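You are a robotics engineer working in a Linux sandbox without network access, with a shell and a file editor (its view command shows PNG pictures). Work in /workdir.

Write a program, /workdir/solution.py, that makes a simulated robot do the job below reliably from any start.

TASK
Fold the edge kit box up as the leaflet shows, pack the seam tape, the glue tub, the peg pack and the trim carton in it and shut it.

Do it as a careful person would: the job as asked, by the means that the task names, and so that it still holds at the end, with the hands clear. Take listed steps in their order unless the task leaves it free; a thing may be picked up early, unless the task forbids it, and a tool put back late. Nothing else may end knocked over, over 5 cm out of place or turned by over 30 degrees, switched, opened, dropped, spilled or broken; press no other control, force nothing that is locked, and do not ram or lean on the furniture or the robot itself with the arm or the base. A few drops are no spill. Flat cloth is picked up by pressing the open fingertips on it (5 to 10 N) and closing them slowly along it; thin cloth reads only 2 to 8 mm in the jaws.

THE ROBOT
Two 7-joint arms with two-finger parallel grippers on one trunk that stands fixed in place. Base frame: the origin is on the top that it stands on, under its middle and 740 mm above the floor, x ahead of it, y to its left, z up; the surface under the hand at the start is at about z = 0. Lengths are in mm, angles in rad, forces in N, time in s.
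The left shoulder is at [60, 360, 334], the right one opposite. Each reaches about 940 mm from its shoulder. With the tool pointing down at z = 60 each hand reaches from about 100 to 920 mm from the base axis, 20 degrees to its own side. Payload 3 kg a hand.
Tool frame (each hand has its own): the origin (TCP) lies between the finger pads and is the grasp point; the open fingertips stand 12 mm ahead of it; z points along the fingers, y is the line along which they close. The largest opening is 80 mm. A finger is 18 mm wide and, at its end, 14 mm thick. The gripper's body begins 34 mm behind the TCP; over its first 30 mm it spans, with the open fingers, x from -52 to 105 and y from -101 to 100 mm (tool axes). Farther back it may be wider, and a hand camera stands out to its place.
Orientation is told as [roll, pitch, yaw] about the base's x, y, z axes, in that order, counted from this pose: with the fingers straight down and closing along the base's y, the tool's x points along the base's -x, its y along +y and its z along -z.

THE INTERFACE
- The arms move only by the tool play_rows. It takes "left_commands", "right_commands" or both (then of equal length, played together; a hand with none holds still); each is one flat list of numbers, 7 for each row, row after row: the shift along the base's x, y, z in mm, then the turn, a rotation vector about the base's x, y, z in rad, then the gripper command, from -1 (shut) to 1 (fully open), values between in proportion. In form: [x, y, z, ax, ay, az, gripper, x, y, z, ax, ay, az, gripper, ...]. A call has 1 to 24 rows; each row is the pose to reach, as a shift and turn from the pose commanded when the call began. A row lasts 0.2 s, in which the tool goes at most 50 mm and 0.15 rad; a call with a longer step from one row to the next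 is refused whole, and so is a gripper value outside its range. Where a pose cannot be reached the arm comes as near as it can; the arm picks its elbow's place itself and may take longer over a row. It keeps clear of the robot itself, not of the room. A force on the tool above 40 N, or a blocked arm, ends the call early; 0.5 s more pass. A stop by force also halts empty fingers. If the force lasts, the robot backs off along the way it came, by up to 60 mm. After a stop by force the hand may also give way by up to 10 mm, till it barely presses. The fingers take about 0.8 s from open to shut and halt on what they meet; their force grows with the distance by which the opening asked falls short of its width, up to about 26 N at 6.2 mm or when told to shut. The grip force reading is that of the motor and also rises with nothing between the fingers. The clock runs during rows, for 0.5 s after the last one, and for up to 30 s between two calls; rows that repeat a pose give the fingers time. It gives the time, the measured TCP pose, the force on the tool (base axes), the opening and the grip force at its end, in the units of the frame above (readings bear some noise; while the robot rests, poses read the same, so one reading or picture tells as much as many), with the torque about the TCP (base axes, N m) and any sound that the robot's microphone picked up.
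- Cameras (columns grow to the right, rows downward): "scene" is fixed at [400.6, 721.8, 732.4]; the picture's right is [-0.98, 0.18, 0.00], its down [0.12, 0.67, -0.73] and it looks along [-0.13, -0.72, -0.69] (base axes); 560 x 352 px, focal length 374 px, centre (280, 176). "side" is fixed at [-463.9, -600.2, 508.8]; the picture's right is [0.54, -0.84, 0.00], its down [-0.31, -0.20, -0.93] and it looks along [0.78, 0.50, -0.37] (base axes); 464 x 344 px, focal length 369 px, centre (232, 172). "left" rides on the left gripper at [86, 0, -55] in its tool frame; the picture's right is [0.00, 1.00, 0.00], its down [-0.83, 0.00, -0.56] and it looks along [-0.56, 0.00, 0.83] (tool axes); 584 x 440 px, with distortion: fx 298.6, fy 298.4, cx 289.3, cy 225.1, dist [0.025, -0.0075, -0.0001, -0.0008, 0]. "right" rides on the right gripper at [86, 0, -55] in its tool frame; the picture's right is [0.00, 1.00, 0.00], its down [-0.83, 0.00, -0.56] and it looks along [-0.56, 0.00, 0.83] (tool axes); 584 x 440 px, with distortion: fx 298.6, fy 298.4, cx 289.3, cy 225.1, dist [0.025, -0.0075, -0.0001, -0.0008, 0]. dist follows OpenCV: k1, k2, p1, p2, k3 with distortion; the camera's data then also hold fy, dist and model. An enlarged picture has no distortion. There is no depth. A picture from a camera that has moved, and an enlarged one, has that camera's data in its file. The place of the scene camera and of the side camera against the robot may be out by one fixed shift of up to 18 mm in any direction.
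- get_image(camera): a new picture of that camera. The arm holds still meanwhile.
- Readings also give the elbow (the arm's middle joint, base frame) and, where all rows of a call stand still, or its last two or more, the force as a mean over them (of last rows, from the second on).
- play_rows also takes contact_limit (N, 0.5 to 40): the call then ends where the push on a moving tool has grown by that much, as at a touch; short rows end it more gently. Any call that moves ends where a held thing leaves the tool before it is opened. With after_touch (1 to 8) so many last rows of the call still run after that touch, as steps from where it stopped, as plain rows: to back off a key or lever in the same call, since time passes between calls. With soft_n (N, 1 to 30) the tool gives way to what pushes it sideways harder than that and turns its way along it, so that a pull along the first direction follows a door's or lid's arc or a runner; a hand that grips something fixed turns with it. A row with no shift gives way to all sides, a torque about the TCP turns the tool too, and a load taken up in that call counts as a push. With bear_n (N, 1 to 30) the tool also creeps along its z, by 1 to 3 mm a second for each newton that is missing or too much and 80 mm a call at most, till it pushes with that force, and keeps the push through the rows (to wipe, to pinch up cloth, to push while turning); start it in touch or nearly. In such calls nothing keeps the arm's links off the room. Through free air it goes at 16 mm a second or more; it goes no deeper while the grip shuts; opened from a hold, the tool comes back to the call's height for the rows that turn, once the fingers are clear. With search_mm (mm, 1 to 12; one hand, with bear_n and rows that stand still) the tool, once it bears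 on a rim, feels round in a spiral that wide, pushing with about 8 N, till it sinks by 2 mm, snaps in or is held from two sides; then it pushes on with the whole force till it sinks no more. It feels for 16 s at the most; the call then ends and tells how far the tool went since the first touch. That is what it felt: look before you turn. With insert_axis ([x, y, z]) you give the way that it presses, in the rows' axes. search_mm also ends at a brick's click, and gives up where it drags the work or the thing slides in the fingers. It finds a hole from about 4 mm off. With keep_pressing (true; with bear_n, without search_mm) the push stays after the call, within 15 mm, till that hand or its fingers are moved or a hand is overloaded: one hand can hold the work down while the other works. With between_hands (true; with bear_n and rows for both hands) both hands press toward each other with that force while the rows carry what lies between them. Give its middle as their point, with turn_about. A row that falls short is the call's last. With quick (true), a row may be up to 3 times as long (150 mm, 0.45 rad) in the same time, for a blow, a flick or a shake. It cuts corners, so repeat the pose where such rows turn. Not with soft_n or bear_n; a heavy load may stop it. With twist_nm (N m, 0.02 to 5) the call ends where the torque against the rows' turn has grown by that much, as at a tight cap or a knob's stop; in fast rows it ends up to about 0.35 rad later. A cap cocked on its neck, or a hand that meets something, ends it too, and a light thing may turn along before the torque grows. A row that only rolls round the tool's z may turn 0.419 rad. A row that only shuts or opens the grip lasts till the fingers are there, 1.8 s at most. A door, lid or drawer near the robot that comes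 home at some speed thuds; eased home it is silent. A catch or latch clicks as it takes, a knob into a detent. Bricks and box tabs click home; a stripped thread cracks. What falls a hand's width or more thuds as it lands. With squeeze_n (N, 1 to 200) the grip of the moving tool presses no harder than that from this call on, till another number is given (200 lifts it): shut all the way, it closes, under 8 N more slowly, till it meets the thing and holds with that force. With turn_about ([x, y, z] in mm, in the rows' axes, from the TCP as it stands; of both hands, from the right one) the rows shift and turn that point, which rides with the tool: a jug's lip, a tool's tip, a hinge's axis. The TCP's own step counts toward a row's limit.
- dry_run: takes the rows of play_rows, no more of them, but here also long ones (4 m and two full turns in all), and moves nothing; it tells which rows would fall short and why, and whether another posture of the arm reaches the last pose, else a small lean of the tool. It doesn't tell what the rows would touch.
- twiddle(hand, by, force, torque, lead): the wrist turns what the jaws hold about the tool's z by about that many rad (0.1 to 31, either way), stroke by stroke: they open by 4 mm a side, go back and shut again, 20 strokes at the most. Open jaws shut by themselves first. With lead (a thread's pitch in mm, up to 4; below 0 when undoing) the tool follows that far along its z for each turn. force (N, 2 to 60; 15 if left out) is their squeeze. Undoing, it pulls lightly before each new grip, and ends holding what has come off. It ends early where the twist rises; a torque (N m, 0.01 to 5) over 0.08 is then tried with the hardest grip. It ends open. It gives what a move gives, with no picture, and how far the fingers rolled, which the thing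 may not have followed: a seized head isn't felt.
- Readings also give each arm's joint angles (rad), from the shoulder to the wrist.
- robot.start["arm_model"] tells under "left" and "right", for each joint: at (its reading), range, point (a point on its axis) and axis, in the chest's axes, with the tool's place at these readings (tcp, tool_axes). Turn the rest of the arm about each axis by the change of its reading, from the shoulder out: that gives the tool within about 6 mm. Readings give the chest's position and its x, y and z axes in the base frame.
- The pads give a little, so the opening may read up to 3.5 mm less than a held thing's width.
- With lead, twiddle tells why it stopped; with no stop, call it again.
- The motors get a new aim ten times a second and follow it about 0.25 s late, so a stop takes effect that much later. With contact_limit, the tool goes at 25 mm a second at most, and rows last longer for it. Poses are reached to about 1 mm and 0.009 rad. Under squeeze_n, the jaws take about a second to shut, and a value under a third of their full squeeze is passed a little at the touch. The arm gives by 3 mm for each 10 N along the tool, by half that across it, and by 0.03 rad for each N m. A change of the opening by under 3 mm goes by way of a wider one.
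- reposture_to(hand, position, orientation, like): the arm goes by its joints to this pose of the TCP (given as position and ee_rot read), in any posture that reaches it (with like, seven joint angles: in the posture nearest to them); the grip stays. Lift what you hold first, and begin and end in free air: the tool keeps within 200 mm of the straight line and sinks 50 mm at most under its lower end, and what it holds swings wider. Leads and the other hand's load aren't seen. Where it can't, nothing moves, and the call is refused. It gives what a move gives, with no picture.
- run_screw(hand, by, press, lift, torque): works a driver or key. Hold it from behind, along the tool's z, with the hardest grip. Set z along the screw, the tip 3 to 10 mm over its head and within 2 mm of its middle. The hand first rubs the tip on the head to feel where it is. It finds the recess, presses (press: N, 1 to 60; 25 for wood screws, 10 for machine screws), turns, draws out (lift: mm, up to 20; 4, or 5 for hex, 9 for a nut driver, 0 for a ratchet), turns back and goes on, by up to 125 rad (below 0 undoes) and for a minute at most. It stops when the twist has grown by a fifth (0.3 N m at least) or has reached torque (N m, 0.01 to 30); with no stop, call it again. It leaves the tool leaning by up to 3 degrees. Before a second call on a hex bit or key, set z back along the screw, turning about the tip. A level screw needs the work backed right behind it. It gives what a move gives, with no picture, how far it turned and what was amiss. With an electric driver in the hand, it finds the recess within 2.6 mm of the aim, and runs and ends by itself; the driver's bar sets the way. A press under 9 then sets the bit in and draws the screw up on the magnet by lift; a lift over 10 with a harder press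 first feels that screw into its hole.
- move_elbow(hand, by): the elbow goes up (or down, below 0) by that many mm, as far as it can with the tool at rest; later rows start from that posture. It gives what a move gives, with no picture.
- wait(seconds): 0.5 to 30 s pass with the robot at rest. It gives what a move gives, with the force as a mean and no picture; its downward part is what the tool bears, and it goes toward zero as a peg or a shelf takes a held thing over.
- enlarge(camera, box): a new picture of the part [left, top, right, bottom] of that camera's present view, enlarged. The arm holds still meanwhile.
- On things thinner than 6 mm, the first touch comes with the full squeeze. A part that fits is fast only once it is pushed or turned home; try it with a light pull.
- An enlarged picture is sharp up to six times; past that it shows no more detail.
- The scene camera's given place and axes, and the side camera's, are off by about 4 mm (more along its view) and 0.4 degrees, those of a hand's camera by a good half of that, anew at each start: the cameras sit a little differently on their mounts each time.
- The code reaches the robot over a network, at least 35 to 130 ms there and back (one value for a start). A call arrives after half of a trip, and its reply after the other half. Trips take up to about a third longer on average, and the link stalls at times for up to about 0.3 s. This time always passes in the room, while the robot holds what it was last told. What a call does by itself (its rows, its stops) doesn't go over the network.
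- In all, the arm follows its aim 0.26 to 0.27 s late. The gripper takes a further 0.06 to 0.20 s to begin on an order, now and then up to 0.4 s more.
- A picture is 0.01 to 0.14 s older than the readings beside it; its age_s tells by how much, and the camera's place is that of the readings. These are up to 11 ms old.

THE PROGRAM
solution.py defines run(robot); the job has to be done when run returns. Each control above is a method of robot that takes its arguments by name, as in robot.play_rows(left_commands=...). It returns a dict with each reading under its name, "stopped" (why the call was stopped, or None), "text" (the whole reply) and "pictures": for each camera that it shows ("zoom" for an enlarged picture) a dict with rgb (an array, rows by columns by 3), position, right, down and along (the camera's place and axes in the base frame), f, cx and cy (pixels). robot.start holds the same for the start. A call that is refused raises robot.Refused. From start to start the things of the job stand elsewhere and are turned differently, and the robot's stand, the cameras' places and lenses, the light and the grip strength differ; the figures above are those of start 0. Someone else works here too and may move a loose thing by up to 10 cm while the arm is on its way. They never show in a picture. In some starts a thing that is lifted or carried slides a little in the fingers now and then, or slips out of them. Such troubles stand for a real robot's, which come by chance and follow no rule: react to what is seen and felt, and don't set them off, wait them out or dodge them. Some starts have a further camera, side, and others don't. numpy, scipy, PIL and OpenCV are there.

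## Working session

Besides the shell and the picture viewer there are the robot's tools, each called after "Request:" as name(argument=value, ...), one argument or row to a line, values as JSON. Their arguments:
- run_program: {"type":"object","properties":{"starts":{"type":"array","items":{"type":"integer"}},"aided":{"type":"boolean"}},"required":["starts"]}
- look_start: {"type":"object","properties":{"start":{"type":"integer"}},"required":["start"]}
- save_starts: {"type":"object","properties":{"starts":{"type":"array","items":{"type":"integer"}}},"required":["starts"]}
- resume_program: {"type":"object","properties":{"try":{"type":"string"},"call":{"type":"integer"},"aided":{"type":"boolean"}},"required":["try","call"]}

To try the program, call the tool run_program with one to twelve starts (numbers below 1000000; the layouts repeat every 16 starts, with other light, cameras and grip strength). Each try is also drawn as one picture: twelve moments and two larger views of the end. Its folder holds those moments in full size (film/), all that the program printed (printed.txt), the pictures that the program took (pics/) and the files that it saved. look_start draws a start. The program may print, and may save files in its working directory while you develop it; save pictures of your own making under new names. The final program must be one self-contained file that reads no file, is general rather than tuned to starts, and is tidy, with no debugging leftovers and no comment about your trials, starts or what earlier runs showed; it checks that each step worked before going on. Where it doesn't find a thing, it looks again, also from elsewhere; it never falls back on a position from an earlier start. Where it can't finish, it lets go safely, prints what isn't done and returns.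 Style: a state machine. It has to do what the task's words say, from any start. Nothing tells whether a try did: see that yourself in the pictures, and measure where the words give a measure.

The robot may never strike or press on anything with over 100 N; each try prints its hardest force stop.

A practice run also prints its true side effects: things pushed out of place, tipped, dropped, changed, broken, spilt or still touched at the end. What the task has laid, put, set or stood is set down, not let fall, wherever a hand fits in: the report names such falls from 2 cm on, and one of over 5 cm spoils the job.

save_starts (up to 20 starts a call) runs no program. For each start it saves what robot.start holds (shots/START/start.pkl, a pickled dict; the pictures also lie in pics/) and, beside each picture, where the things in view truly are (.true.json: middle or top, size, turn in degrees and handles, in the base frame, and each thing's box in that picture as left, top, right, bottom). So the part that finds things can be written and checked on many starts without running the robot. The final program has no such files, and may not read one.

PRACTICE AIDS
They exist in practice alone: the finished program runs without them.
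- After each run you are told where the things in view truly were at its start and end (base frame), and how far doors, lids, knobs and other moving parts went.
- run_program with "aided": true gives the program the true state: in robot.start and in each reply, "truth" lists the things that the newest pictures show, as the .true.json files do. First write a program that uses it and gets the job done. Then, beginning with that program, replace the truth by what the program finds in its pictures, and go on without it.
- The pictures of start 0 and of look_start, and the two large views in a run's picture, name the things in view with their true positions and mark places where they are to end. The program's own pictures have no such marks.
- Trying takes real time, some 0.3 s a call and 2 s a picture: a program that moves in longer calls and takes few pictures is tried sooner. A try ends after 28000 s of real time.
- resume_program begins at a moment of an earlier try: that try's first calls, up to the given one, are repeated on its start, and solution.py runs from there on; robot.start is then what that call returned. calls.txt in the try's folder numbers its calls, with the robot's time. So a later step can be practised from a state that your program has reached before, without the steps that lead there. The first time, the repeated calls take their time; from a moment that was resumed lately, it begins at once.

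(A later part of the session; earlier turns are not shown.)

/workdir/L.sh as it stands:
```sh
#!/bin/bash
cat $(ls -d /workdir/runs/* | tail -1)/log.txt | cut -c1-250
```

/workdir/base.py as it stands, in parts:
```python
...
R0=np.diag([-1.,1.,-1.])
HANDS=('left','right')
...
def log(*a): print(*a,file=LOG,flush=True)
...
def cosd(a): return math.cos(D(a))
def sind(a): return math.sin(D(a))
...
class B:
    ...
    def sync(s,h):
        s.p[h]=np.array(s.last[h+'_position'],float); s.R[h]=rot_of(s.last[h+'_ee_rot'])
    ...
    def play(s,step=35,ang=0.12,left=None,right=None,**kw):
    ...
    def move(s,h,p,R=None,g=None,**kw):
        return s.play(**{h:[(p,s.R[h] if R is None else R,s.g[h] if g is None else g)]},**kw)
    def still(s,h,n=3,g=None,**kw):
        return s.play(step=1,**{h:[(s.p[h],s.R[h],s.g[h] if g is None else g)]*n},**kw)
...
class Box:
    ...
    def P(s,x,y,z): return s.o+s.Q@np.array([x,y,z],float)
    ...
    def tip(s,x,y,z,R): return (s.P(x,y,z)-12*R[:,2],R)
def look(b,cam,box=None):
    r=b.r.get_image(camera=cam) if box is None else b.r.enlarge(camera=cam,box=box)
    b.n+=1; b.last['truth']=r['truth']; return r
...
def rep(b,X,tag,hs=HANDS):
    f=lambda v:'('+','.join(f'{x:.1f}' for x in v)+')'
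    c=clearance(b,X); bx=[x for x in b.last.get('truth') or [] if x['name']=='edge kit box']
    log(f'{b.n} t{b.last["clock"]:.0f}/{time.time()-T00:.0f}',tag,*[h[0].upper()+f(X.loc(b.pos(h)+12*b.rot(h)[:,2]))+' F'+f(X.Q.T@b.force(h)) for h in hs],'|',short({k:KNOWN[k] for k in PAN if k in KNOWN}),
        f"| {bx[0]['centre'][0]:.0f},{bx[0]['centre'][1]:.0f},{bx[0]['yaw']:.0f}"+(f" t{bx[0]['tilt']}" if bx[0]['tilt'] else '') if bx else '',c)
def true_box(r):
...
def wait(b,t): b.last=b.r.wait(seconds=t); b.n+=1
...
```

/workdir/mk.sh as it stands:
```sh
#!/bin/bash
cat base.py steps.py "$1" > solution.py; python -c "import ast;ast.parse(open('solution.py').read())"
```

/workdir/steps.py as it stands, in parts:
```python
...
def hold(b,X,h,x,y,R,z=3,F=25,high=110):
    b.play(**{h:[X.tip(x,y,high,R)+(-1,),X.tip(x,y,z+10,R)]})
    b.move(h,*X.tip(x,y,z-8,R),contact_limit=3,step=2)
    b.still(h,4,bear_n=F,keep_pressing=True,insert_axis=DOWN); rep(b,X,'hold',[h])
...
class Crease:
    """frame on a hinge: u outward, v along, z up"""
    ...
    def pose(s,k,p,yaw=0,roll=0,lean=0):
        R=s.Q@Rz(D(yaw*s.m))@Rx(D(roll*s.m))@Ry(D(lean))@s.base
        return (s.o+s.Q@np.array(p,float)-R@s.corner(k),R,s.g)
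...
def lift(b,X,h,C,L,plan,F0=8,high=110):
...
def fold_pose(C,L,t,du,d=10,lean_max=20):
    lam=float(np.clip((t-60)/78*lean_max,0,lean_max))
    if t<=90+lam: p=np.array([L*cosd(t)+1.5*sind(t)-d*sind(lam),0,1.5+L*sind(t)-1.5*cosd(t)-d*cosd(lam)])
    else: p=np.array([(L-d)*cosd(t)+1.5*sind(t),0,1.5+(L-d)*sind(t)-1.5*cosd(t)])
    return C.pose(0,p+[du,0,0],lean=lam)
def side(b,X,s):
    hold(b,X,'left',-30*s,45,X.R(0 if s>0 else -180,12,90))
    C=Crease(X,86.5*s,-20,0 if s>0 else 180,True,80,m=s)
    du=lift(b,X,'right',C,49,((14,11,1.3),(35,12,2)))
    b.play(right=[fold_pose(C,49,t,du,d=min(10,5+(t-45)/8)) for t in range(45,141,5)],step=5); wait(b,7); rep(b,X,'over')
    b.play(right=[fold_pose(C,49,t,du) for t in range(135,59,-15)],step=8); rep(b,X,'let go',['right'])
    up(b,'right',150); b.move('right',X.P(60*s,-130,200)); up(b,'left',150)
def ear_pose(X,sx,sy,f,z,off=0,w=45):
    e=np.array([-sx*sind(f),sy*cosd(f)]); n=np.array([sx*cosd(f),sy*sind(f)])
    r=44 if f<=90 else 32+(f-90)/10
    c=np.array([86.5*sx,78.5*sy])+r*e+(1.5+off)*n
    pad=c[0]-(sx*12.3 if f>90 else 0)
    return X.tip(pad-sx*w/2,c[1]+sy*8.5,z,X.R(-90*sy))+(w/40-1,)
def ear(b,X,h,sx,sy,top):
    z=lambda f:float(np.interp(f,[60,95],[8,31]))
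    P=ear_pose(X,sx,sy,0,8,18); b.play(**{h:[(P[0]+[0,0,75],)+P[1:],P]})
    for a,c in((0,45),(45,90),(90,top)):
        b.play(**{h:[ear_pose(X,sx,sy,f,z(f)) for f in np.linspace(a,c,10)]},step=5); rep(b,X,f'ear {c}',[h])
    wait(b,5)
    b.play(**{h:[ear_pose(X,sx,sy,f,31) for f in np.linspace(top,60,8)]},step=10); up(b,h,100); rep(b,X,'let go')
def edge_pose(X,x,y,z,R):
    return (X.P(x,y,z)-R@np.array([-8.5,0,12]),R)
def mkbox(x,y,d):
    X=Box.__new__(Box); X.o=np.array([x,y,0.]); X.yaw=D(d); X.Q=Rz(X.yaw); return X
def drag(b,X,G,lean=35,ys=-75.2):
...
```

Request:
run_program(
  starts=[1,0],
  aided=true,
)

```text
start 1: the program ran to its end; ended at 26 s after 14 calls; force stops 0; side effects: none; picture: runs/033_start1/film.png
truly, at the start (base frame, mm): edge kit box middle [246.0, -175.0, 2.0], turned 19.0 degrees; seam tape middle [248.0, -511.0, 10.0], turned 173.0 degrees; edge kit box inside top [245.0, -173.0, 3.0], turned 19.0 degrees; glue tub middle [141.0, -576.0, 12.0], turned -8.0 degrees; peg pack middle [412.0, -487.0, 11.0], turned 135.0 degrees; trim carton middle [255.0, -629.0, 10.0], turned 100.0 degrees; box leaflet middle [570.0, -217.0, 133.0], turned -91.0 degrees; edge kit box right back ear middle [316.0, -39.0, 2.0], turned to 0.0 degrees (shut 90.0, open 0.0); edge kit box inner wall middle [299.0, -328.0, 2.0], turned to 0.0 degrees (shut 90.0, open 0.0); edge kit box right side middle [351.0, -138.0, 2.0], turned to 0.0 degrees (shut 90.0, open 0.0); edge kit box wall top middle [290.0, -302.0, 2.0], turned to -0.0 degrees (shut 90.0, open 0.0); edge kit box right front ear middle [386.0, -240.0, 2.0], turned to -0.0 degrees (shut 90.0, open 0.0); edge kit box right lid wing middle [272.0, 57.0, 2.0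], turned to 0.0 degrees (shut 90.0, open 0.0); edge kit box front wall middle [280.0, -275.0, 2.0], turned to -0.0 degrees (shut 90.0, open 0.0); edge kit box left front ear middle [176.0, -313.0, 2.0], turned to -0.0 degrees (shut 90.0, open 0.0); edge kit box back wall middle [211.0, -75.0, 2.0], turned to -0.0 degrees (shut 90.0, open 0.0)
truly, at the end (base frame, mm): edge kit box middle [271.0, 1.0, 2.0], turned 0.0 degrees; seam tape middle [248.0, -511.0, 10.0], turned 173.0 degrees; edge kit box inside top [271.0, 3.0, 3.0], turned 0.0 degrees; glue tub middle [141.0, -576.0, 12.0], turned -8.0 degrees; peg pack middle [412.0, -487.0, 11.0], turned 135.0 degrees; trim carton middle [255.0, -629.0, 10.0], turned 100.0 degrees; edge kit box front wall middle [272.0, -105.0, 2.0], turned to 0.0 degrees (shut 90.0, open 0.0); edge kit box wall top middle [272.0, -133.0, 2.0], turned to -0.0 degrees (shut 90.0, open 0.0); edge kit box inner wall middle [273.0, -161.0, 2.0], turned to -0.0 degrees (shut 90.0, open 0.0); edge kit box right front ear middle [383.0, -106.0, 2.0], turned to 0.0 degrees (shut 90.0, open 0.0); edge kit box left front ear middle [161.0, -108.0, 2.0], turned to 0.0 degrees (shut 90.0, open 0.0); edge kit box right side middle [382.0, 2.0, 2.0], turned to 0.0 degrees (shut 90.0, open 0.0); edge kit box left side middle [160.0, 0.0, 2.0], turned to 0.0 degrees (shut 90.0, open 0.0); edge kit box back wall middle [270.0, 107.0, 2.0], turned to -0.0 degrees (shut 90.0, open 0.0); edge kit box right back ear middle [381.0, 107.0, 2.0], turned to 0.2 degrees (shut 90.0, open 0.0); edge kit box left back ear middle [159.0, 106.0, 2.0], turned to 0.2 degrees (shut 90.0, open 0.0)
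truly, parts that move: edge kit box right back ear turns from 90 (shut) to 0 (open) degrees: 0 at the start, 0 to 0.2 on the way, 0.2 at the end; edge kit box inner wall turns from 90 (shut) to 0 (open) degrees: 0 at the start, 0 to 0 on the way, -0 at the end; edge kit box right side turns from 90 (shut) to 0 (open) degrees: 0 at the start, 0 to 0 on the way, 0 at the end; edge kit box wall top turns from 90 (shut) to 0 (open) degrees: -0 at the start, -0 to -0 on the way, -0 at the end; edge kit box right front ear turns from 90 (shut) to 0 (open) degrees: -0 at the start, -0 to -0 on the way, 0 at the end; edge kit box right lid wing turns from 90 (shut) to 0 (open) degrees: 0 at the start, 0 to 0 on the way, 0 at the end; edge kit box front wall turns from 90 (shut) to 0 (open) degrees: -0 at the start, -0 to -0 on the way, 0 at the end; edge kit box left front ear turns from 90 (shut) to 0 (open) degrees: -0 at the start, -0 to -0 on the way, 0 at the end

start 0: the program ran to its end; ended at 25 s after 14 calls; force stops 0; side effects: none; picture: runs/033_start0/film.png
truly, at the start (base frame, mm): edge kit box middle [216.0, 85.0, 2.0], turned 27.0 degrees; seam tape middle [191.0, -189.0, 10.0], turned -6.0 degrees; edge kit box inside top [215.0, 87.0, 3.0], turned 27.0 degrees; glue tub middle [266.0, -281.0, 12.0], turned -82.0 degrees; peg pack middle [83.0, -235.0, 11.0], turned 92.0 degrees; trim carton middle [406.0, -227.0, 10.0], turned 148.0 degrees; box leaflet middle [580.0, 83.0, 133.0], turned -99.0 degrees; fabric bolt middle [464.0, -480.0, 20.0], turned -89.0 degrees; edge kit box right front ear middle [363.0, 40.0, 2.0], turned to -0.0 degrees (shut 90.0, open 0.0); edge kit box inner wall middle [289.0, -59.0, 2.0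], turned to 0.0 degrees (shut 90.0, open 0.0); edge kit box wall top middle [276.0, -34.0, 2.0], turned to -0.0 degrees (shut 90.0, open 0.0); edge kit box right side middle [315.0, 135.0, 2.0], turned to 0.0 degrees (shut 90.0, open 0.0); edge kit box front wall middle [264.0, -10.0, 2.0], turned to -0.0 degrees (shut 90.0, open 0.0)
truly, at the end (base frame, mm): edge kit box middle [275.0, -2.0, 2.0], turned 0.0 degrees; seam tape middle [179.0, -209.0, 10.0], turned -6.0 degrees; edge kit box inside top [275.0, 0.0, 3.0], turned 0.0 degrees; glue tub middle [266.0, -281.0, 12.0], turned -82.0 degrees; peg pack middle [83.0, -235.0, 11.0], turned 92.0 degrees; trim carton middle [406.0, -227.0, 10.0], turned 148.0 degrees; edge kit box front wall middle [275.0, -108.0, 2.0], turned to 0.1 degrees (shut 90.0, open 0.0); edge kit box wall top middle [275.0, -136.0, 2.0], turned to -0.0 degrees (shut 90.0, open 0.0); edge kit box inner wall middle [275.0, -163.0, 2.0], turned to -0.0 degrees (shut 90.0, open 0.0); edge kit box right front ear middle [386.0, -109.0, 2.0], turned to 0.0 degrees (shut 90.0, open 0.0); edge kit box left front ear middle [164.0, -109.0, 2.0], turned to 0.0 degrees (shut 90.0, open 0.0); edge kit box right side middle [386.0, -2.0, 2.0], turned to 0.0 degrees (shut 90.0, open 0.0); edge kit box left side middle [164.0, -2.0, 2.0], turned to 0.0 degrees (shut 90.0, open 0.0); edge kit box back wall middle [275.0, 104.0, 2.0], turned to -0.0 degrees (shut 90.0, open 0.0); edge kit box right back ear middle [386.0, 104.0, 2.0], turned to 0.3 degrees (shut 90.0, open 0.0); edge kit box left back ear middle [164.0, 104.0, 2.0], turned to 0.3 degrees (shut 90.0, open 0.0)
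truly, parts that move: edge kit box right front ear turns from 90 (shut) to 0 (open) degrees: -0 at the start, -0 to -0 on the way, 0 at the end; edge kit box inner wall turns from 90 (shut) to 0 (open) degrees: 0 at the start, 0 to 0 on the way, -0 at the end; edge kit box wall top turns from 90 (shut) to 0 (open) degrees: -0 at the start, -0 to -0 on the way, -0 at the end; edge kit box right side turns from 90 (shut) to 0 (open) degrees: 0 at the start, 0 to 0 on the way, 0 at the end; edge kit box front wall turns from 90 (shut) to 0 (open) degrees: -0 at the start, -0 to 0.1 on the way, 0.1 at the end; edge kit box left front ear turns from 90 (shut) to 0 (open) degrees: -0 at the start, -0 to -0 on the way, 0 at the end; edge kit box left side turns from 90 (shut) to 0 (open) degrees: 0 at the start, 0 to 0 on the way, 0 at the end; edge kit box back wall turns from 90 (shut) to 0 (open) degrees: -0 at the start, -0 to 0.2 on the way, -0 at the end
```

```bash
cd /workdir && for d in $(ls -d runs/* | tail -2); do echo $d; cut -c1-220 $d/log.txt; done
```

```text
runs/033_start0
slot grip [ -0.1 -75.8   1.6] [-0.3  0.3  3.6] 57.3
10 t20/32 moved R(-0.1,-84.1,8.3) F(-0.6,0.2,-0.3) |  | 274,-2,0 t1 
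57.3
box [275.  -2.   0.] 0.0
runs/033_start1
slot grip [ -0.3 -73.9   1.1] [-0.5 -0.4  5.1] 57.3
10 t21/35 moved R(-0.6,-80.7,6.9) F(-0.6,-2.9,-0.3) |  | 272,0,1 
57.4
box [271.   1.   0.] 0.5036233058671447
```

```bash
cd /workdir
python - <<'E'
s=open('steps.py').read()
s=s.replace("hold(b,X,'left',-30*s,45,X.R(0 if s>0 else -180,12,90))","hold(b,X,'left',-45*s,45,X.R(0 if s>0 else -180,10,90+30*s))")
s=s.replace("d=min(10,5+(t-45)/8)) for","d=min(10,5+(t-45)/8),lean_max=22) for").replace("fold_pose(C,49,t,du) for","fold_pose(C,49,t,du,lean_max=22) for")
open('steps.py','w').write(s)
E
cat > e.py <<'E'
@safe
def run(b):
    X=true_box(b.last); h='right'
    R=X.R(90,30,90)
    b.play(left=[([380,300,350],R0,1)],right=[edge_pose(X,0,-75.5,120,R)+(1,)])
    look(b,'right'); X=true_box(b.last)
    drag(b,X,mkbox(275,0,0))
    look(b,'right'); X=true_box(b.last); log('box',X.o,math.degrees(X.yaw))
    b.play(right=[(X.P(130,-150,200),X.R(0),1)],left=[(X.P(-10,150,250),X.R(0),-1)],ang=0.14)
    side(b,X,1); X=true_box(b.last)
    b.play(left=[(X.P(30,120,200),X.R(-90),-1),(X.P(45,90,200),X.R(-179),-1)],right=[(X.P(0,-180,200),X.R(90),1),(X.P(-110,-100,200),X.R(179),1)],ang=0.14)
    look(b,'right'); X=true_box(b.last)
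    side(b,X,-1)
    b.play(left=[(X.P(0,90,150),X.R(-90),-1)],right=[(X.P(0,-160,200),X.R(90),1)],ang=0.14)
    look(b,'right'); X=true_box(b.last)
    hold(b,X,'left',0,35,X.R(-90,10,90),z=9)
    X=true_box(b.last); ear(b,X,'right',1,-1,135)
    X=true_box(b.last); ear(b,X,'right',-1,-1,135)
    b.move('right',X.P(0,-130,180)); look(b,'right')
E
./mk.sh e.py
```

```text
(no output)
```

Request:
run_program(
  starts=[1],
  aided=true,
)

```text
start 1: the program ran to its end; ended at 91 s after 41 calls; force stops 0; side effects: edge box is still touched; picture: runs/034_start1/film.png
truly, at the start (base frame, mm): edge kit box middle [246.0, -175.0, 2.0], turned 19.0 degrees; seam tape middle [248.0, -511.0, 10.0], turned 173.0 degrees; edge kit box inside top [245.0, -173.0, 3.0], turned 19.0 degrees; glue tub middle [141.0, -576.0, 12.0], turned -8.0 degrees; peg pack middle [412.0, -487.0, 11.0], turned 135.0 degrees; trim carton middle [255.0, -629.0, 10.0], turned 100.0 degrees; box leaflet middle [570.0, -217.0, 133.0], turned -91.0 degrees; edge kit box right back ear middle [316.0, -39.0, 2.0], turned to 0.0 degrees (shut 90.0, open 0.0); edge kit box inner wall middle [299.0, -328.0, 2.0], turned to 0.0 degrees (shut 90.0, open 0.0); edge kit box right side middle [351.0, -138.0, 2.0], turned to 0.0 degrees (shut 90.0, open 0.0); edge kit box wall top middle [290.0, -302.0, 2.0], turned to -0.0 degrees (shut 90.0, open 0.0); edge kit box right front ear middle [386.0, -240.0, 2.0], turned to -0.0 degrees (shut 90.0, open 0.0); edge kit box right lid wing middle [272.0, 57.0, 2.0], turned to 0.0 degrees (shut 90.0, open 0.0); edge kit box front wall middle [280.0, -275.0, 2.0], turned to -0.0 degrees (shut 90.0, open 0.0); edge kit box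 left front ear middle [176.0, -313.0, 2.0], turned to -0.0 degrees (shut 90.0, open 0.0); edge kit box back wall middle [211.0, -75.0, 2.0], turned to -0.0 degrees (shut 90.0, open 0.0)
truly, at the end (base frame, mm): edge kit box middle [270.0, 0.0, 2.0], turned 0.0 degrees; seam tape middle [248.0, -511.0, 10.0], turned 173.0 degrees; edge kit box inside top [270.0, 2.0, 3.0], turned 0.0 degrees; glue tub middle [141.0, -576.0, 12.0], turned -8.0 degrees; peg pack middle [412.0, -487.0, 11.0], turned 135.0 degrees; trim carton middle [255.0, -629.0, 10.0], turned 100.0 degrees; edge kit box right side middle [359.0, 0.0, 26.0], turned to 82.5 degrees (shut 90.0, open 0.0); edge kit box right back ear middle [360.0, 106.0, 26.0], turned to -0.6 degrees (shut 90.0, open 0.0); edge kit box back wall middle [270.0, 106.0, 2.0], turned to 0.2 degrees (shut 90.0, open 0.0); edge kit box left side middle [158.0, 1.0, 2.0], turned to 0.2 degrees (shut 90.0, open 0.0); edge kit box left front ear middle [158.0, -107.0, 2.0], turned to 0.0 degrees (shut 90.0, open 0.0); edge kit box right front ear middle [359.0, -108.0, 26.0], turned to -0.5 degrees (shut 90.0, open 0.0); edge kit box front wall middle [269.0, -106.0, 2.0], turned to 0.0 degrees (shut 90.0, open 0.0); edge kit box lid middle [270.0, 207.0, 2.0], turned to -0.2 degrees (shut 90.0, open 0.0); edge kit box left back ear middle [159.0, 106.0, 2.0], turned to 0.2 degrees (shut 90.0, open 0.0); edge kit box right lid wing middle [371.0, 210.0, 2.0], turned to 0.2 degrees (shut 90.0, open 0.0)
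truly, parts that move: edge kit box right back ear turns from 90 (shut) to 0 (open) degrees: 0 at the start, -11.8 to 0.2 on the way, -0.6 at the end; edge kit box inner wall turns from 90 (shut) to 0 (open) degrees: 0 at the start, 0 to 0 on the way, -0 at the end; edge kit box right side turns from 90 (shut) to 0 (open) degrees: 0 at the start, 0 to 140.2 on the way, 82.5 at the end; edge kit box wall top turns from 90 (shut) to 0 (open) degrees: -0 at the start, -0 to -0 on the way, -0 at the end; edge kit box right front ear turns from 90 (shut) to 0 (open) degrees: -0 at the start, -11.8 to -0 on the way, -0.5 at the end; edge kit box right lid wing turns from 90 (shut) to 0 (open) degrees: 0 at the start, 0 to 0.2 on the way, 0.2 at the end; edge kit box front wall turns from 90 (shut) to 0 (open) degrees: -0 at the start, -0 to -0 on the way, 0 at the end; edge kit box left front ear turns from 90 (shut) to 0 (open) degrees: -0 at the start, -0 to -0 on the way, 0 at the end
```

```bash
cd /workdir && ./L.sh
```

```text
slot grip [ -0.3 -73.9   1.1] [-0.5 -0.4  5.1] 57.3
10 t21/35 moved R(-0.6,-80.7,6.9) F(-0.6,-2.9,-0.3) |  | 272,0,1 
57.4
box [271.   1.   0.] 0.5036233058671447
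18 t37/58 hold L(-44.8,45.6,3.9) F(-0.0,2.8,19.5) |  | 271,1,0 
24 t47/74 edge [49.1 51.   1.2] R(146.3,-20.8,1.4) F(5.9,-0.3,-0.1) |  | 271,1,0 
26 t50/82 handover [ 47.2 -54.8   2.1] R(144.1,-22.9,4.0) F(7.7,-2.6,-1.3) | RS=6 | 270,0,0 
27 t52/86 lift 14 [ 45.1 -55.5   8.6] R(142.0,-23.6,10.4) F(8.6,-6.2,-2.4) | RS=13 | 269,0,0 
28 t55/93 lift 35 [ 37.3 -55.4  26.2] R(134.1,-23.4,28.1) F(8.8,-5.3,1.2) | RS=36 | 269,0,0 
30 t66/113 over L(-46.4,45.2,3.9) F(-4.0,2.9,23.9) R(62.5,-17.4,25.1) F(4.9,-2.2,5.5) | RS=140 RBE=-12 RFE=-12 | 269,0,0  !left.mid-hand 12
31 t69/118 let go R(116.0,-17.8,31.8) F(-0.5,0.2,0.2) | RS=82 | 269,0,0 
40 t90/151 hold L(45.6,45.9,3.8) F(-5.1,3.2,20.2) | RS=82 | 270,0,0 
   NOTE ['right hand out of reach, approached as far as the arm can: row 4 (row 4: the arm would meet the other arm; short by 7.0 mm and 0.0 rad)']
FAILED reach
```

View /workdir/runs/034_start1/film.png

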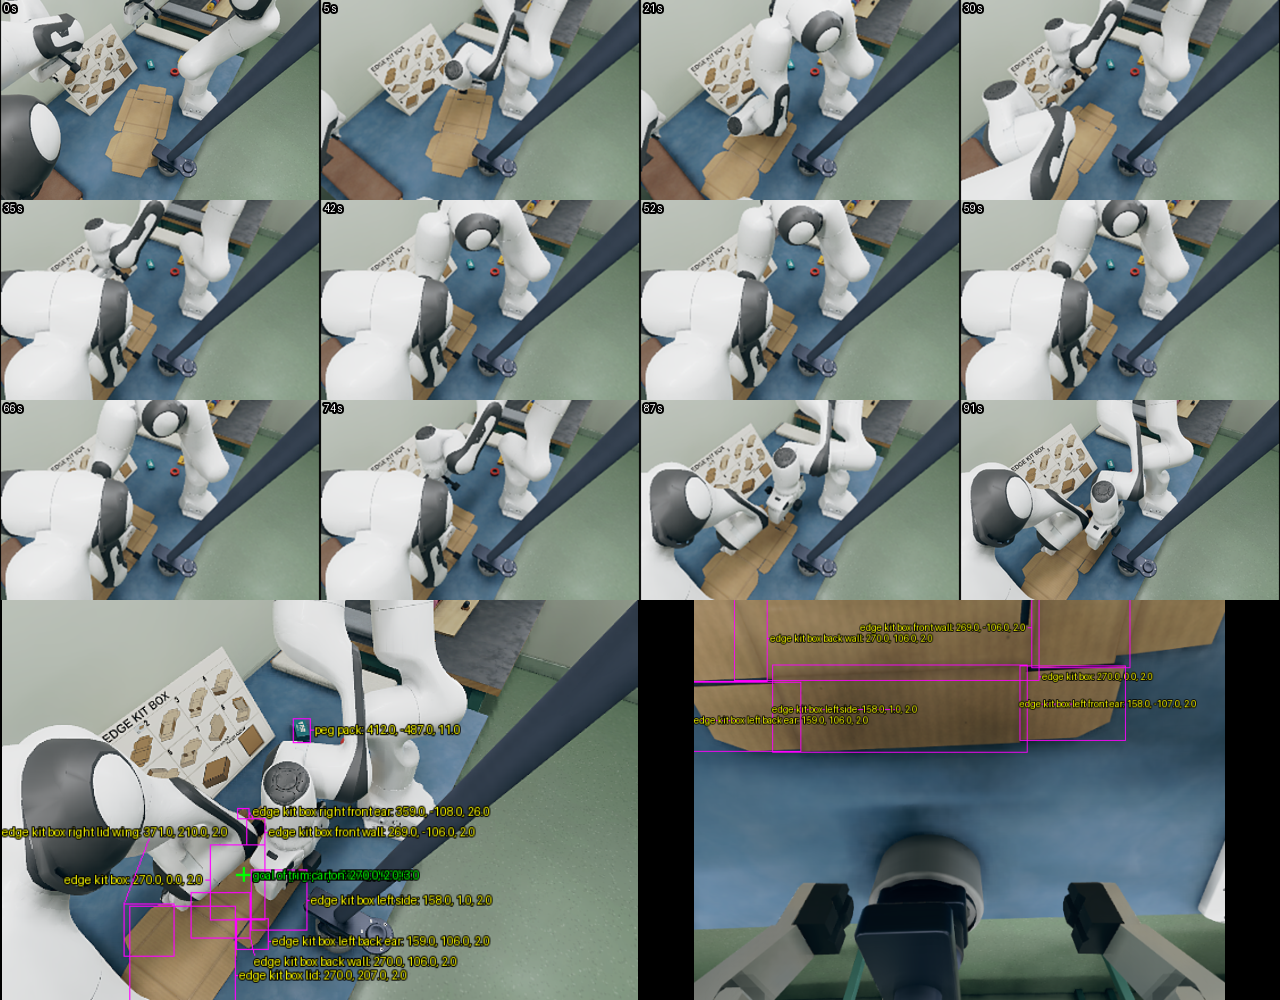

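```bash
cd /workdir && tail -12 runs/034_start1/calls.txt | cut -c1-400
```

```text
30 66.2 s wait
31 68.6 s play_rows
32 71.1 s play_rows
33 73.5 s play_rows
34 76.5 s play_rows
35 82.0 s play_rows
36 83.4 s play_rows
37 83.5 s get_image
38 87.4 s play_rows
39 88.5 s play_rows
40 89.9 s play_rows
41 91.4 s play_rows
```

```bash
cd /workdir && python - <<'E'
s=open('steps.py').read()
i=s.index('def side('); j=s.index('def ear_pose(')
s=s[:i]+'''def side(b,X,s):
    RH=X.R(0,10,120) if s>0 else X.R(-180,15,50)
    C=Crease(X,86.5*s,-20,0 if s>0 else 180,True,80,m=s)
    b.play(left=[X.tip(-45*s,45,70,RH)+(-1,)],right=[C.pose(0,[60,0,70])])
    hold(b,X,'left',-45*s,45,RH,high=30)
    du=lift(b,X,'right',C,49,((14,11,1.3),(35,12,2)),high=30)
    b.play(right=[fold_pose(C,49,t,du,d=min(10,5+(t-45)/8),lean_max=22) for t in range(45,141,5)],step=5); wait(b,6); rep(b,X,'over')
    b.play(right=[fold_pose(C,49,t,du,lean_max=22) for t in range(135,59,-15)],step=8); rep(b,X,'let go',['right'])
    b.sync('left'); b.play(**{h:[([*b.p[h][:2],120],b.R[h])] for h in HANDS},step=20)
'''+s[j:]
open('steps.py','w').write(s)
E
cat > e.py <<'E'
@safe
def run(b):
    X=true_box(b.last)
    b.play(left=[(X.P(45,150,200),X.R(-90),-1),(X.P(65,90,150),X.R(-179),-1)],right=[(X.P(0,-150,160),X.R(100),1),(X.P(-110,-100,150),X.R(179),1)],ang=0.14)
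    side(b,X,-1); X=true_box(b.last)
    b.play(left=[(X.P(30,120,130),X.R(-90),-1),(X.P(-45,70,130),X.R(0),-1)],right=[(X.P(0,-160,130),X.R(90),1),(X.P(140,-80,130),X.R(0),1)],ang=0.14)
    look(b,'right'); X=true_box(b.last)
    side(b,X,1)
    b.play(left=[(X.P(0,90,130),X.R(-90),-1)],right=[(X.P(0,-160,200),X.R(90),1)],ang=0.14)
    look(b,'right'); X=true_box(b.last)
    hold(b,X,'left',0,35,X.R(-90,10,90),z=9)
    X=true_box(b.last); ear(b,X,'right',1,-1,135)
    X=true_box(b.last); ear(b,X,'right',-1,-1,135)
    b.move('right',X.P(0,-130,180)); look(b,'right')
E
./mk.sh e.py; sed -n 12,17p runs/034_start1/calls.txt
```

```text
12 23.2 s play_rows
13 25.6 s play_rows
14 25.8 s get_image
15 29.8 s play_rows
16 33.6 s play_rows
17 35.4 s play_rows
```

Request:
resume_program(
  try="runs/034_start1",
  call=14,
  aided=true,
)

```text
start 1: the program ran to its end; ended at 138 s after 49 calls; force stops 0; side effects: edge box is still touched; edge box right front ear is still touched; edge box right side is still touched; picture: runs/035_start1/film.png
truly, at the start (base frame, mm): edge kit box middle [246.0, -175.0, 2.0], turned 19.0 degrees; seam tape middle [248.0, -511.0, 10.0], turned 173.0 degrees; edge kit box inside top [245.0, -173.0, 3.0], turned 19.0 degrees; glue tub middle [141.0, -576.0, 12.0], turned -8.0 degrees; peg pack middle [412.0, -487.0, 11.0], turned 135.0 degrees; trim carton middle [255.0, -629.0, 10.0], turned 100.0 degrees; box leaflet middle [570.0, -217.0, 133.0], turned -91.0 degrees; edge kit box right back ear middle [316.0, -39.0, 2.0], turned to 0.0 degrees (shut 90.0, open 0.0); edge kit box inner wall middle [299.0, -328.0, 2.0], turned to 0.0 degrees (shut 90.0, open 0.0); edge kit box right side middle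 [351.0, -138.0, 2.0], turned to 0.0 degrees (shut 90.0, open 0.0); edge kit box wall top middle [290.0, -302.0, 2.0], turned to -0.0 degrees (shut 90.0, open 0.0); edge kit box right front ear middle [386.0, -240.0, 2.0], turned to -0.0 degrees (shut 90.0, open 0.0); edge kit box right lid wing middle [272.0, 57.0, 2.0], turned to 0.0 degrees (shut 90.0, open 0.0); edge kit box front wall middle [280.0, -275.0, 2.0], turned to -0.0 degrees (shut 90.0, open 0.0); edge kit box left front ear middle [176.0, -313.0, 2.0], turned to -0.0 degrees (shut 90.0, open 0.0); edge kit box back wall middle [211.0, -75.0, 2.0], turned to -0.0 degrees (shut 90.0, open 0.0)
truly, at the end (base frame, mm): edge kit box middle [270.0, 0.0, 1.0], turned 0.0 degrees; seam tape middle [248.0, -511.0, 10.0], turned 173.0 degrees; edge kit box inside top [270.0, 2.0, 3.0], turned 0.0 degrees; glue tub middle [141.0, -576.0, 12.0], turned -8.0 degrees; peg pack middle [412.0, -487.0, 11.0], turned 135.0 degrees; trim carton middle [255.0, -629.0, 10.0], turned 100.0 degrees; edge kit box front wall middle [271.0, -106.0, 2.0], turned to 0.0 degrees (shut 90.0, open 0.0); edge kit box wall top middle [271.0, -134.0, 2.0], turned to -0.0 degrees (shut 90.0, open 0.0); edge kit box right front ear middle [334.0, -86.0, 31.0], turned to 72.9 degrees (shut 90.0, open 0.0); edge kit box inner wall middle [272.0, -161.0, 2.0], turned to -0.0 degrees (shut 90.0, open 0.0); edge kit box back wall middle [269.0, 107.0, 2.0], turned to 0.2 degrees (shut 90.0, open 0.0); edge kit box right side middle [361.0, 1.0, 26.0], turned to 79.9 degrees (shut 90.0, open 0.0); edge kit box left side middle [179.0, -1.0, 26.0], turned to 80.0 degrees (shut 90.0, open 0.0); edge kit box right back ear middle [360.0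, 107.0, 25.0], turned to -0.8 degrees (shut 90.0, open 0.0); edge kit box left front ear middle [180.0, -108.0, 26.0], turned to -1.1 degrees (shut 90.0, open 0.0); edge kit box left back ear middle [178.0, 105.0, 25.0], turned to -1.1 degrees (shut 90.0, open 0.0)
truly, parts that move: edge kit box right back ear turns from 90 (shut) to 0 (open) degrees: 0 at the start, -8.8 to 0.3 on the way, -0.8 at the end; edge kit box inner wall turns from 90 (shut) to 0 (open) degrees: 0 at the start, 0 to 0 on the way, -0 at the end; edge kit box right side turns from 90 (shut) to 0 (open) degrees: 0 at the start, 0 to 138.8 on the way, 79.9 at the end; edge kit box wall top turns from 90 (shut) to 0 (open) degrees: -0 at the start, -0 to -0 on the way, -0 at the end; edge kit box right front ear turns from 90 (shut) to 0 (open) degrees: -0 at the start, -8.8 to 72.9 on the way, 72.9 at the end; edge kit box right lid wing turns from 90 (shut) to 0 (open) degrees: 0 at the start, 0 to 0.2 on the way, 0.2 at the end; edge kit box front wall turns from 90 (shut) to 0 (open) degrees: -0 at the start, -0 to -0 on the way, 0 at the end; edge kit box left front ear turns from 90 (shut) to 0 (open) degrees: -0 at the start, -5 to -0 on the way, -1.1 at the end
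```

```bash
cd /workdir && ./L.sh
```

```text
6 t40/51 hold L(45.3,45.5,4.4) F(-4.5,2.9,20.1) |  | 271,1,0 
12 t51/67 edge [ 47.7 -51.8   1. ] R(-144.8,-20.1,1.6) F(-5.1,-0.4,0.3) |  | 272,1,1 
14 t54/74 handover [46.1 53.7  0.9] R(-142.9,-21.7,2.7) F(-4.7,-2.5,-1.3) | LS=4 | 273,0,1 
15 t56/78 lift 14 [42.8 55.6  7.7] R(-139.4,-23.6,9.4) F(-7.9,-5.4,-3.2) | LS=12 | 275,0,1 
16 t58/83 lift 35 [35.2 55.5 24.4] R(-131.7,-23.5,26.0) F(-8.7,-5.4,0.8) | LS=34 | 276,0,2 
18 t69/100 over L(49.2,45.2,4.5) F(4.0,1.8,25.2) R(-60.6,-16.5,27.5) F(-4.8,0.2,2.8) | LS=137 LBE=-5 LFE=-5 | 276,0,2 
19 t71/105 let go R(-115.7,-17.1,34.3) F(-0.4,0.9,-0.1) | LS=80 | 276,0,2 
27 t87/123 hold L(-49.0,45.6,3.9) F(1.2,1.4,19.9) | LS=80 | 272,1,1 
33 t97/138 edge [48.2 51.7  1.7] R(145.2,-20.2,2.1) F(6.4,-0.6,-0.2) | LS=80 | 272,0,1 
35 t100/143 handover [ 46.4 -53.7   2.8] R(143.2,-21.8,4.6) F(7.3,-3.5,-0.7) | RS=5 LS=80 | 271,0,1 
36 t102/146 lift 14 [ 43.7 -54.9   9.8] R(140.2,-22.9,11.6) F(9.8,-6.4,-2.7) | RS=14 LS=80 | 270,0,1 
37 t104/150 lift 35 [ 36.  -54.4  26.7] R(132.5,-22.4,28.5) F(8.9,-4.3,1.0) | RS=36 LS=80 | 270,0,1 
39 t115/166 over L(-51.1,45.5,3.9) F(-5.5,1.8,24.5) R(61.4,-18.0,26.4) F(6.4,-0.8,3.1) | RS=139 LS=80 RBE=-9 RFE=-9 | 269,0,1 
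40 t117/170 let go R(114.8,-18.5,32.6) F(0.9,-0.2,-0.3) | RS=81 LS=80 | 270,0,1 
46 t130/183 hold L(3.2,36.2,4.6) F(0.3,0.9,20.7) | RS=80 LS=80 | 270,0,0  !l.body-right side -3 !l.body-left side -6
48 t136/195 ear 45 R(30.3,-116.4,7.2) F(-0.3,-1.6,0.4) | RS=80 LS=80 RFE=53 | 270,0,0  !l.body-right side -3 !l.body-left side -6 !r.body-right front ear -2
   NOTE ['right hand out of reach, approached as far as the arm can: row 6 (row 6: the arm would meet the other arm; short by 9.0 mm and 0.0 rad)']
FAILED reach
```

```bash
cd /workdir
python - <<'E'
s=open('steps.py').read()
i=s.index('def ear_pose('); j=s.index('def edge_pose(')
s=s[:i]+'''def put(X,p,R,c): return (X.P(*p)-R@np.array(c,float),R)
def ear_pose(X,sx,sy,f,off=0,w=45,z=30):
    e=np.array([-sx*sind(f),sy*cosd(f)]); n=np.array([sx*cosd(f),sy*sind(f)])
    r=np.interp(f,[0,60,90,90.01,130],[40,44,48,35.7,40])
    c=np.array([86.5*sx,78.5*sy])+r*e+(1.5+off)*n
    R=X.R(-90*sy,np.interp(f,[0,100],[6,20]),90*sy)
    return put(X,(c[0]-sx*(w/2+(12.3 if f>90 else 0)),c[1],z),R,(-8.5,0,12))+(w/40-1,)
def ear(b,X,sx,sy,top):
    h,o=('right','left') if sy<0 else ('left','right')
    RH=X.R(90*sy,15,-90*sy); P=ear_pose(X,sx,sy,0,20); y=-25*sy
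    b.play(**{h:[(P[0]+[0,0,50],)+P[1:]],o:[X.tip(90*sx,y,80,RH)+(0,)]})
    b.play(**{h:[P],o:[X.tip(90*sx,y,24,RH)]},step=20)
    b.play(**{o:[X.tip(86.5*sx,y,24,RH)+(-1,)]*6},squeeze_n=200); rep(b,X,f'pinch {b.last[o+"_grip_width"]}')
    for a,c in((0,45),(45,90),(90,top)):
        b.play(**{h:[ear_pose(X,sx,sy,f) for f in np.linspace(a,c,10)]},step=5); rep(b,X,f'ear {c}')
    wait(b,4)
    b.play(**{h:[ear_pose(X,sx,sy,f) for f in np.linspace(top,60,8)]},step=10); rep(b,X,'back')
    b.still(o,3,g=0)
    b.play(**{k:[(b.p[k]+[0,0,55],b.R[k])] for k in HANDS},step=20); rep(b,X,'let go')
'''+s[j:]
open('steps.py','w').write(s)
E
cat > e.py <<'E'
@safe
def run(b):
    X=true_box(b.last); ear(b,X,1,-1,140)
    X=true_box(b.last); ear(b,X,-1,-1,140)
    b.play(left=[(X.P(0,90,130),X.R(-90),-1)],right=[(X.P(0,-160,200),X.R(90),1)],ang=0.14); look(b,'right'); rep(b,X,'end')
E
./mk.sh e.py; sed -n 54,60p runs/035_start1/calls.txt
```

```text
54 117.2 s play_rows
55 119.7 s play_rows
56 123.7 s play_rows
57 123.8 s get_image
58 126.6 s play_rows
59 128.1 s play_rows
60 129.6 s play_rows
```

Request:
resume_program(
  try="runs/035_start1",
  call=57,
  aided=true,
)

```text
start 1: the program ran to its end; ended at 155 s after 11 calls; force stops 0; side effects: none; picture: runs/036_start1/film.png
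truly, at the start (base frame, mm): edge kit box middle [246.0, -175.0, 2.0], turned 19.0 degrees; seam tape middle [248.0, -511.0, 10.0], turned 173.0 degrees; edge kit box inside top [245.0, -173.0, 3.0], turned 19.0 degrees; glue tub middle [141.0, -576.0, 12.0], turned -8.0 degrees; peg pack middle [412.0, -487.0, 11.0], turned 135.0 degrees; trim carton middle [255.0, -629.0, 10.0], turned 100.0 degrees; box leaflet middle [570.0, -217.0, 133.0], turned -91.0 degrees; edge kit box right back ear middle [316.0, -39.0, 2.0], turned to 0.0 degrees (shut 90.0, open 0.0); edge kit box inner wall middle [299.0, -328.0, 2.0], turned to 0.0 degrees (shut 90.0, open 0.0); edge kit box right side middle [351.0, -138.0, 2.0], turned to 0.0 degrees (shut 90.0, open 0.0); edge kit box wall top middle [290.0, -302.0, 2.0], turned to -0.0 degrees (shut 90.0, open 0.0); edge kit box right front ear middle [386.0, -240.0, 2.0], turned to -0.0 degrees (shut 90.0, open 0.0); edge kit box right lid wing middle [272.0, 57.0, 2.0], turned to 0.0 degrees (shut 90.0, open 0.0); edge kit box front wall middle [280.0, -275.0, 2.0], turned to -0.0 degrees (shut 90.0, open 0.0); edge kit box left front ear middle [176.0, -313.0, 2.0], turned to -0.0 degrees (shut 90.0, open 0.0); edge kit box back wall middle [211.0, -75.0, 2.0], turned to -0.0 degrees (shut 90.0, open 0.0)
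truly, at the end (base frame, mm): edge kit box middle [271.0, 0.0, 2.0], turned 1.0 degrees; seam tape middle [248.0, -511.0, 10.0], turned 173.0 degrees; edge kit box inside top [271.0, 2.0, 3.0], turned 1.0 degrees; glue tub middle [141.0, -576.0, 12.0], turned -8.0 degrees; peg pack middle [412.0, -487.0, 11.0], turned 135.0 degrees; trim carton middle [255.0, -629.0, 10.0], turned 100.0 degrees; edge kit box left front ear middle [180.0, -108.0, 26.0], turned to -1.1 degrees (shut 90.0, open 0.0); edge kit box left side middle [180.0, -1.0, 26.0], turned to 79.8 degrees (shut 90.0, open 0.0); edge kit box left back ear middle [178.0, 105.0, 26.0], turned to -1.1 degrees (shut 90.0, open 0.0); edge kit box wall top middle [272.0, -134.0, 2.0], turned to 0.0 degrees (shut 90.0, open 0.0); edge kit box front wall middle [272.0, -106.0, 2.0], turned to 0.0 degrees (shut 90.0, open 0.0); edge kit box inner wall middle [272.0, -161.0, 2.0], turned to -0.0 degrees (shut 90.0, open 0.0); edge kit box back wall middle [270.0, 107.0, 2.0], turned to -0.0 degrees (shut 90.0, open 0.0); edge kit box right front ear middle [333.0, -82.0, 30.0], turned to 81.1 degrees (shut 90.0, open 0.0); edge kit box right side middle [361.0, 1.0, 26.0], turned to 81.5 degrees (shut 90.0, open 0.0); edge kit box right back ear middle [360.0, 107.0, 26.0], turned to -0.7 degrees (shut 90.0, open 0.0)
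truly, parts that move: edge kit box right back ear turns from 90 (shut) to 0 (open) degrees: 0 at the start, -8.8 to 0.3 on the way, -0.7 at the end; edge kit box inner wall turns from 90 (shut) to 0 (open) degrees: 0 at the start, 0 to 0 on the way, -0 at the end; edge kit box right side turns from 90 (shut) to 0 (open) degrees: 0 at the start, 0 to 138.8 on the way, 81.5 at the end; edge kit box wall top turns from 90 (shut) to 0 (open) degrees: -0 at the start, -0 to -0 on the way, 0 at the end; edge kit box right front ear turns from 90 (shut) to 0 (open) degrees: -0 at the start, -8.8 to 140.5 on the way, 81.1 at the end; edge kit box right lid wing turns from 90 (shut) to 0 (open) degrees: 0 at the start, 0 to 0.2 on the way, 0.1 at the end; edge kit box front wall turns from 90 (shut) to 0 (open) degrees: -0 at the start, -0 to -0 on the way, 0 at the end; edge kit box left front ear turns from 90 (shut) to 0 (open) degrees: -0 at the start, -5 to -0 on the way, -1.1 at the end
```

```bash
cd /workdir && ./L.sh
```

```text
3 t133/148 pinch 3.0 L(87.2,25.5,23.9) F(0.1,0.1,0.4) R(85.4,-127.1,29.4) F(-0.0,-0.3,-0.0) | RS=90 LS=80 | 271,0,1 
4 t137/155 ear 45 L(87.1,25.8,23.9) F(-0.3,-0.2,0.0) R(34.2,-118.2,29.1) F(0.6,-0.3,-0.5) | RS=90 LS=80 RFE=45 | 270,1,0 
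5 t139/161 ear 90 L(87.1,25.9,23.9) F(-1.4,-0.1,1.3) R(15.6,-88.2,27.8) F(0.1,-0.7,0.2) | RS=90 LS=80 RFE=90 | 270,1,0 
6 t142/167 ear 140 L(87.3,25.9,24.1) F(0.2,0.4,-0.1) R(24.6,-57.1,27.1) F(-0.9,-1.0,-1.1) | RS=90 LS=80 RFE=140 | 271,0,1 
8 t149/178 back L(87.3,25.8,24.0) F(0.4,0.3,1.2) R(26.2,-110.0,28.7) F(0.6,-0.3,0.9) | RS=90 LS=80 RFE=81 | 271,0,1 
10 t152/182 let go L(86.8,25.2,79.5) F(-0.2,0.1,0.9) R(26.5,-111.1,82.5) F(-0.5,0.5,-0.2) | RS=82 LS=80 RFE=81 | 271,0,1 
   NOTE ['right hand out of reach, approached as far as the arm can: row 8 (row 8: joint 4 at its end (1 is at the shoulder); short by 5.0 mm and 0.0 rad)']
FAILED reach
```

```bash
cd /workdir
python - <<'E'
s=open('steps.py').read()
i=s.index('def ear(b'); j=s.index('def edge_pose(')
s=s[:i]+'''def ear(b,X,sx,sy,top,G=None):
    h,o=('right','left') if sy<0 else ('left','right'); y=-25*sy
    RH=lambda X:X.R(90*sy,15,-90*sy); P=ear_pose(G or X,sx,sy,0,20)
    b.play(**{h:[(P[0]+[0,0,55],)+P[1:]],o:[X.tip(90*sx,y,80,RH(X))+(0,)]})
    b.play(**{o:[X.tip(90*sx,y,24,RH(X))]},step=20)
    b.play(**{o:[X.tip(86.5*sx,y,24,RH(X))+(-1,)]*5},squeeze_n=200); rep(b,X,f'pinch {b.last[o+"_grip_width"]}')
    if G:
        X=G; b.play(**{o:[X.tip(86.5*sx,y,24.5,RH(X))]},step=10,ang=0.04); rep(b,X,'carried')
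    b.play(**{h:[P]},step=20)
    b.play(**{h:[ear_pose(X,sx,sy,f) for f in np.linspace(0,top,29)]},step=6); rep(b,X,f'ear')
    wait(b,4)
    b.play(**{h:[ear_pose(X,sx,sy,f) for f in np.linspace(top,60,8)]},step=10); rep(b,X,'back')
    b.still(o,3,g=0)
    b.play(**{k:[(b.p[k]+[0,0,55],b.R[k])] for k in HANDS},step=20); rep(b,X,'let go')
def roll_pt(f,r):
    return np.array([-81.5+7*sind(f/2)+r*sind(f)-1.5*cosd(f),50.5+7*cosd(f/2)+r*cosd(f)+1.5*sind(f)])
def front(b,X):
    h='right'; RH=X.R(-90,10,90); C=Crease(X,0,-81.5,-90,False,80,m=1); L=105.5
    b.play(left=[X.tip(0,45,75,RH)+(-1,)],right=[C.pose(0,[L+8,0,70])])
    hold(b,X,'left',0,45,RH,high=30)
    du=lift(b,X,h,C,L,((8,7,1.5),(19,6,2.2),(30,4.5,2.5)),high=30)
    P=[]
    for t in range(35,91,5):
        k=float(np.clip((t-45)/45,0,1)); R=X.R(90*(1-k),8*k,-90); d=np.interp(t,[30,55],[5,13])
        reach=8.5*cosd(90*k)+6.15*sind(90*k)
        P.append(put(X,(-46,-81.5-du-(L-1)*cosd(t)-1.5*sind(t)-reach,1.5+(L-1)*sind(t)-d),R,(0,46.15,12)))
    for q in(P[:3],P[3:8],P[8:]):
        b.play(right=q,step=8); rep(b,X,'rise')
    R=X.R(0,8,-90); lead=lambda f,r:put(X,(-46,*(roll_pt(f,r)-[du,0])),R,(0,52.3,12))
    for fs in((10,20,30),(40,50,60),(70,80,88)):
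        b.play(right=[lead(f,33) for f in fs],step=4); rep(b,X,f'roll {fs[-1]}')
def tuck(b,X):
    h='right'; b.sync('left'); b.play(left=[(b.p['left']+[0,0,15],b.R['left']),(b.p['left']+X.Q@[0,50,90],b.R['left']),(b.p['left']+X.Q@[0,120,150],b.R['left'])],step=20); rep(b,X,'holder off')
    pad=lambda y,z,w,l:put(X,(-46,y,z),X.R(0,l,-90),(0,w/2,12))+(w/40-1,)
    b.play(right=[pad(-55+5*u,56-3*u,80-44*u,8*(1-u)) for u in np.linspace(0,1,9)[1:]],step=1.5); rep(b,X,'narrow')
    b.play(right=[pad(-48,40,36,0)],step=2.5); rep(b,X,'down')
    b.play(right=[pad(-48,24,36,0)],step=2.5); rep(b,X,'down')
    b.play(right=[pad(-84+w,24,w,0) for w in(32,28,24,20,16)],step=1); rep(b,X,f'close {b.last["right_grip_width"]} {b.last["right_finger_force"]}')
    b.still(h,6,g=-1,squeeze_n=200); rep(b,X,f'shut {b.last["right_grip_width"]} {b.last["right_finger_force"]}')
    b.still(h,4,g=-0.3); rep(b,X,'open')
'''+s[j:]
open('steps.py','w').write(s)
E
cat > e.py <<'E'
@safe
def run(b):
    X=true_box(b.last); ear(b,X,-1,-1,140,mkbox(320,35,10))
    X=true_box(b.last)
    b.play(left=[(X.P(0,90,130),X.R(-90),-1)],right=[(X.P(0,-160,150),X.R(90),1)],ang=0.14); look(b,'right'); rep(b,X,'end')
    X=true_box(b.last); front(b,X)
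    X=true_box(b.last); tuck(b,X)
E
./mk.sh e.py; tail -3 runs/036_start1/calls.txt
```

```text
66 150.2 s play_rows
67 152.3 s play_rows
68 154.5 s play_rows
```

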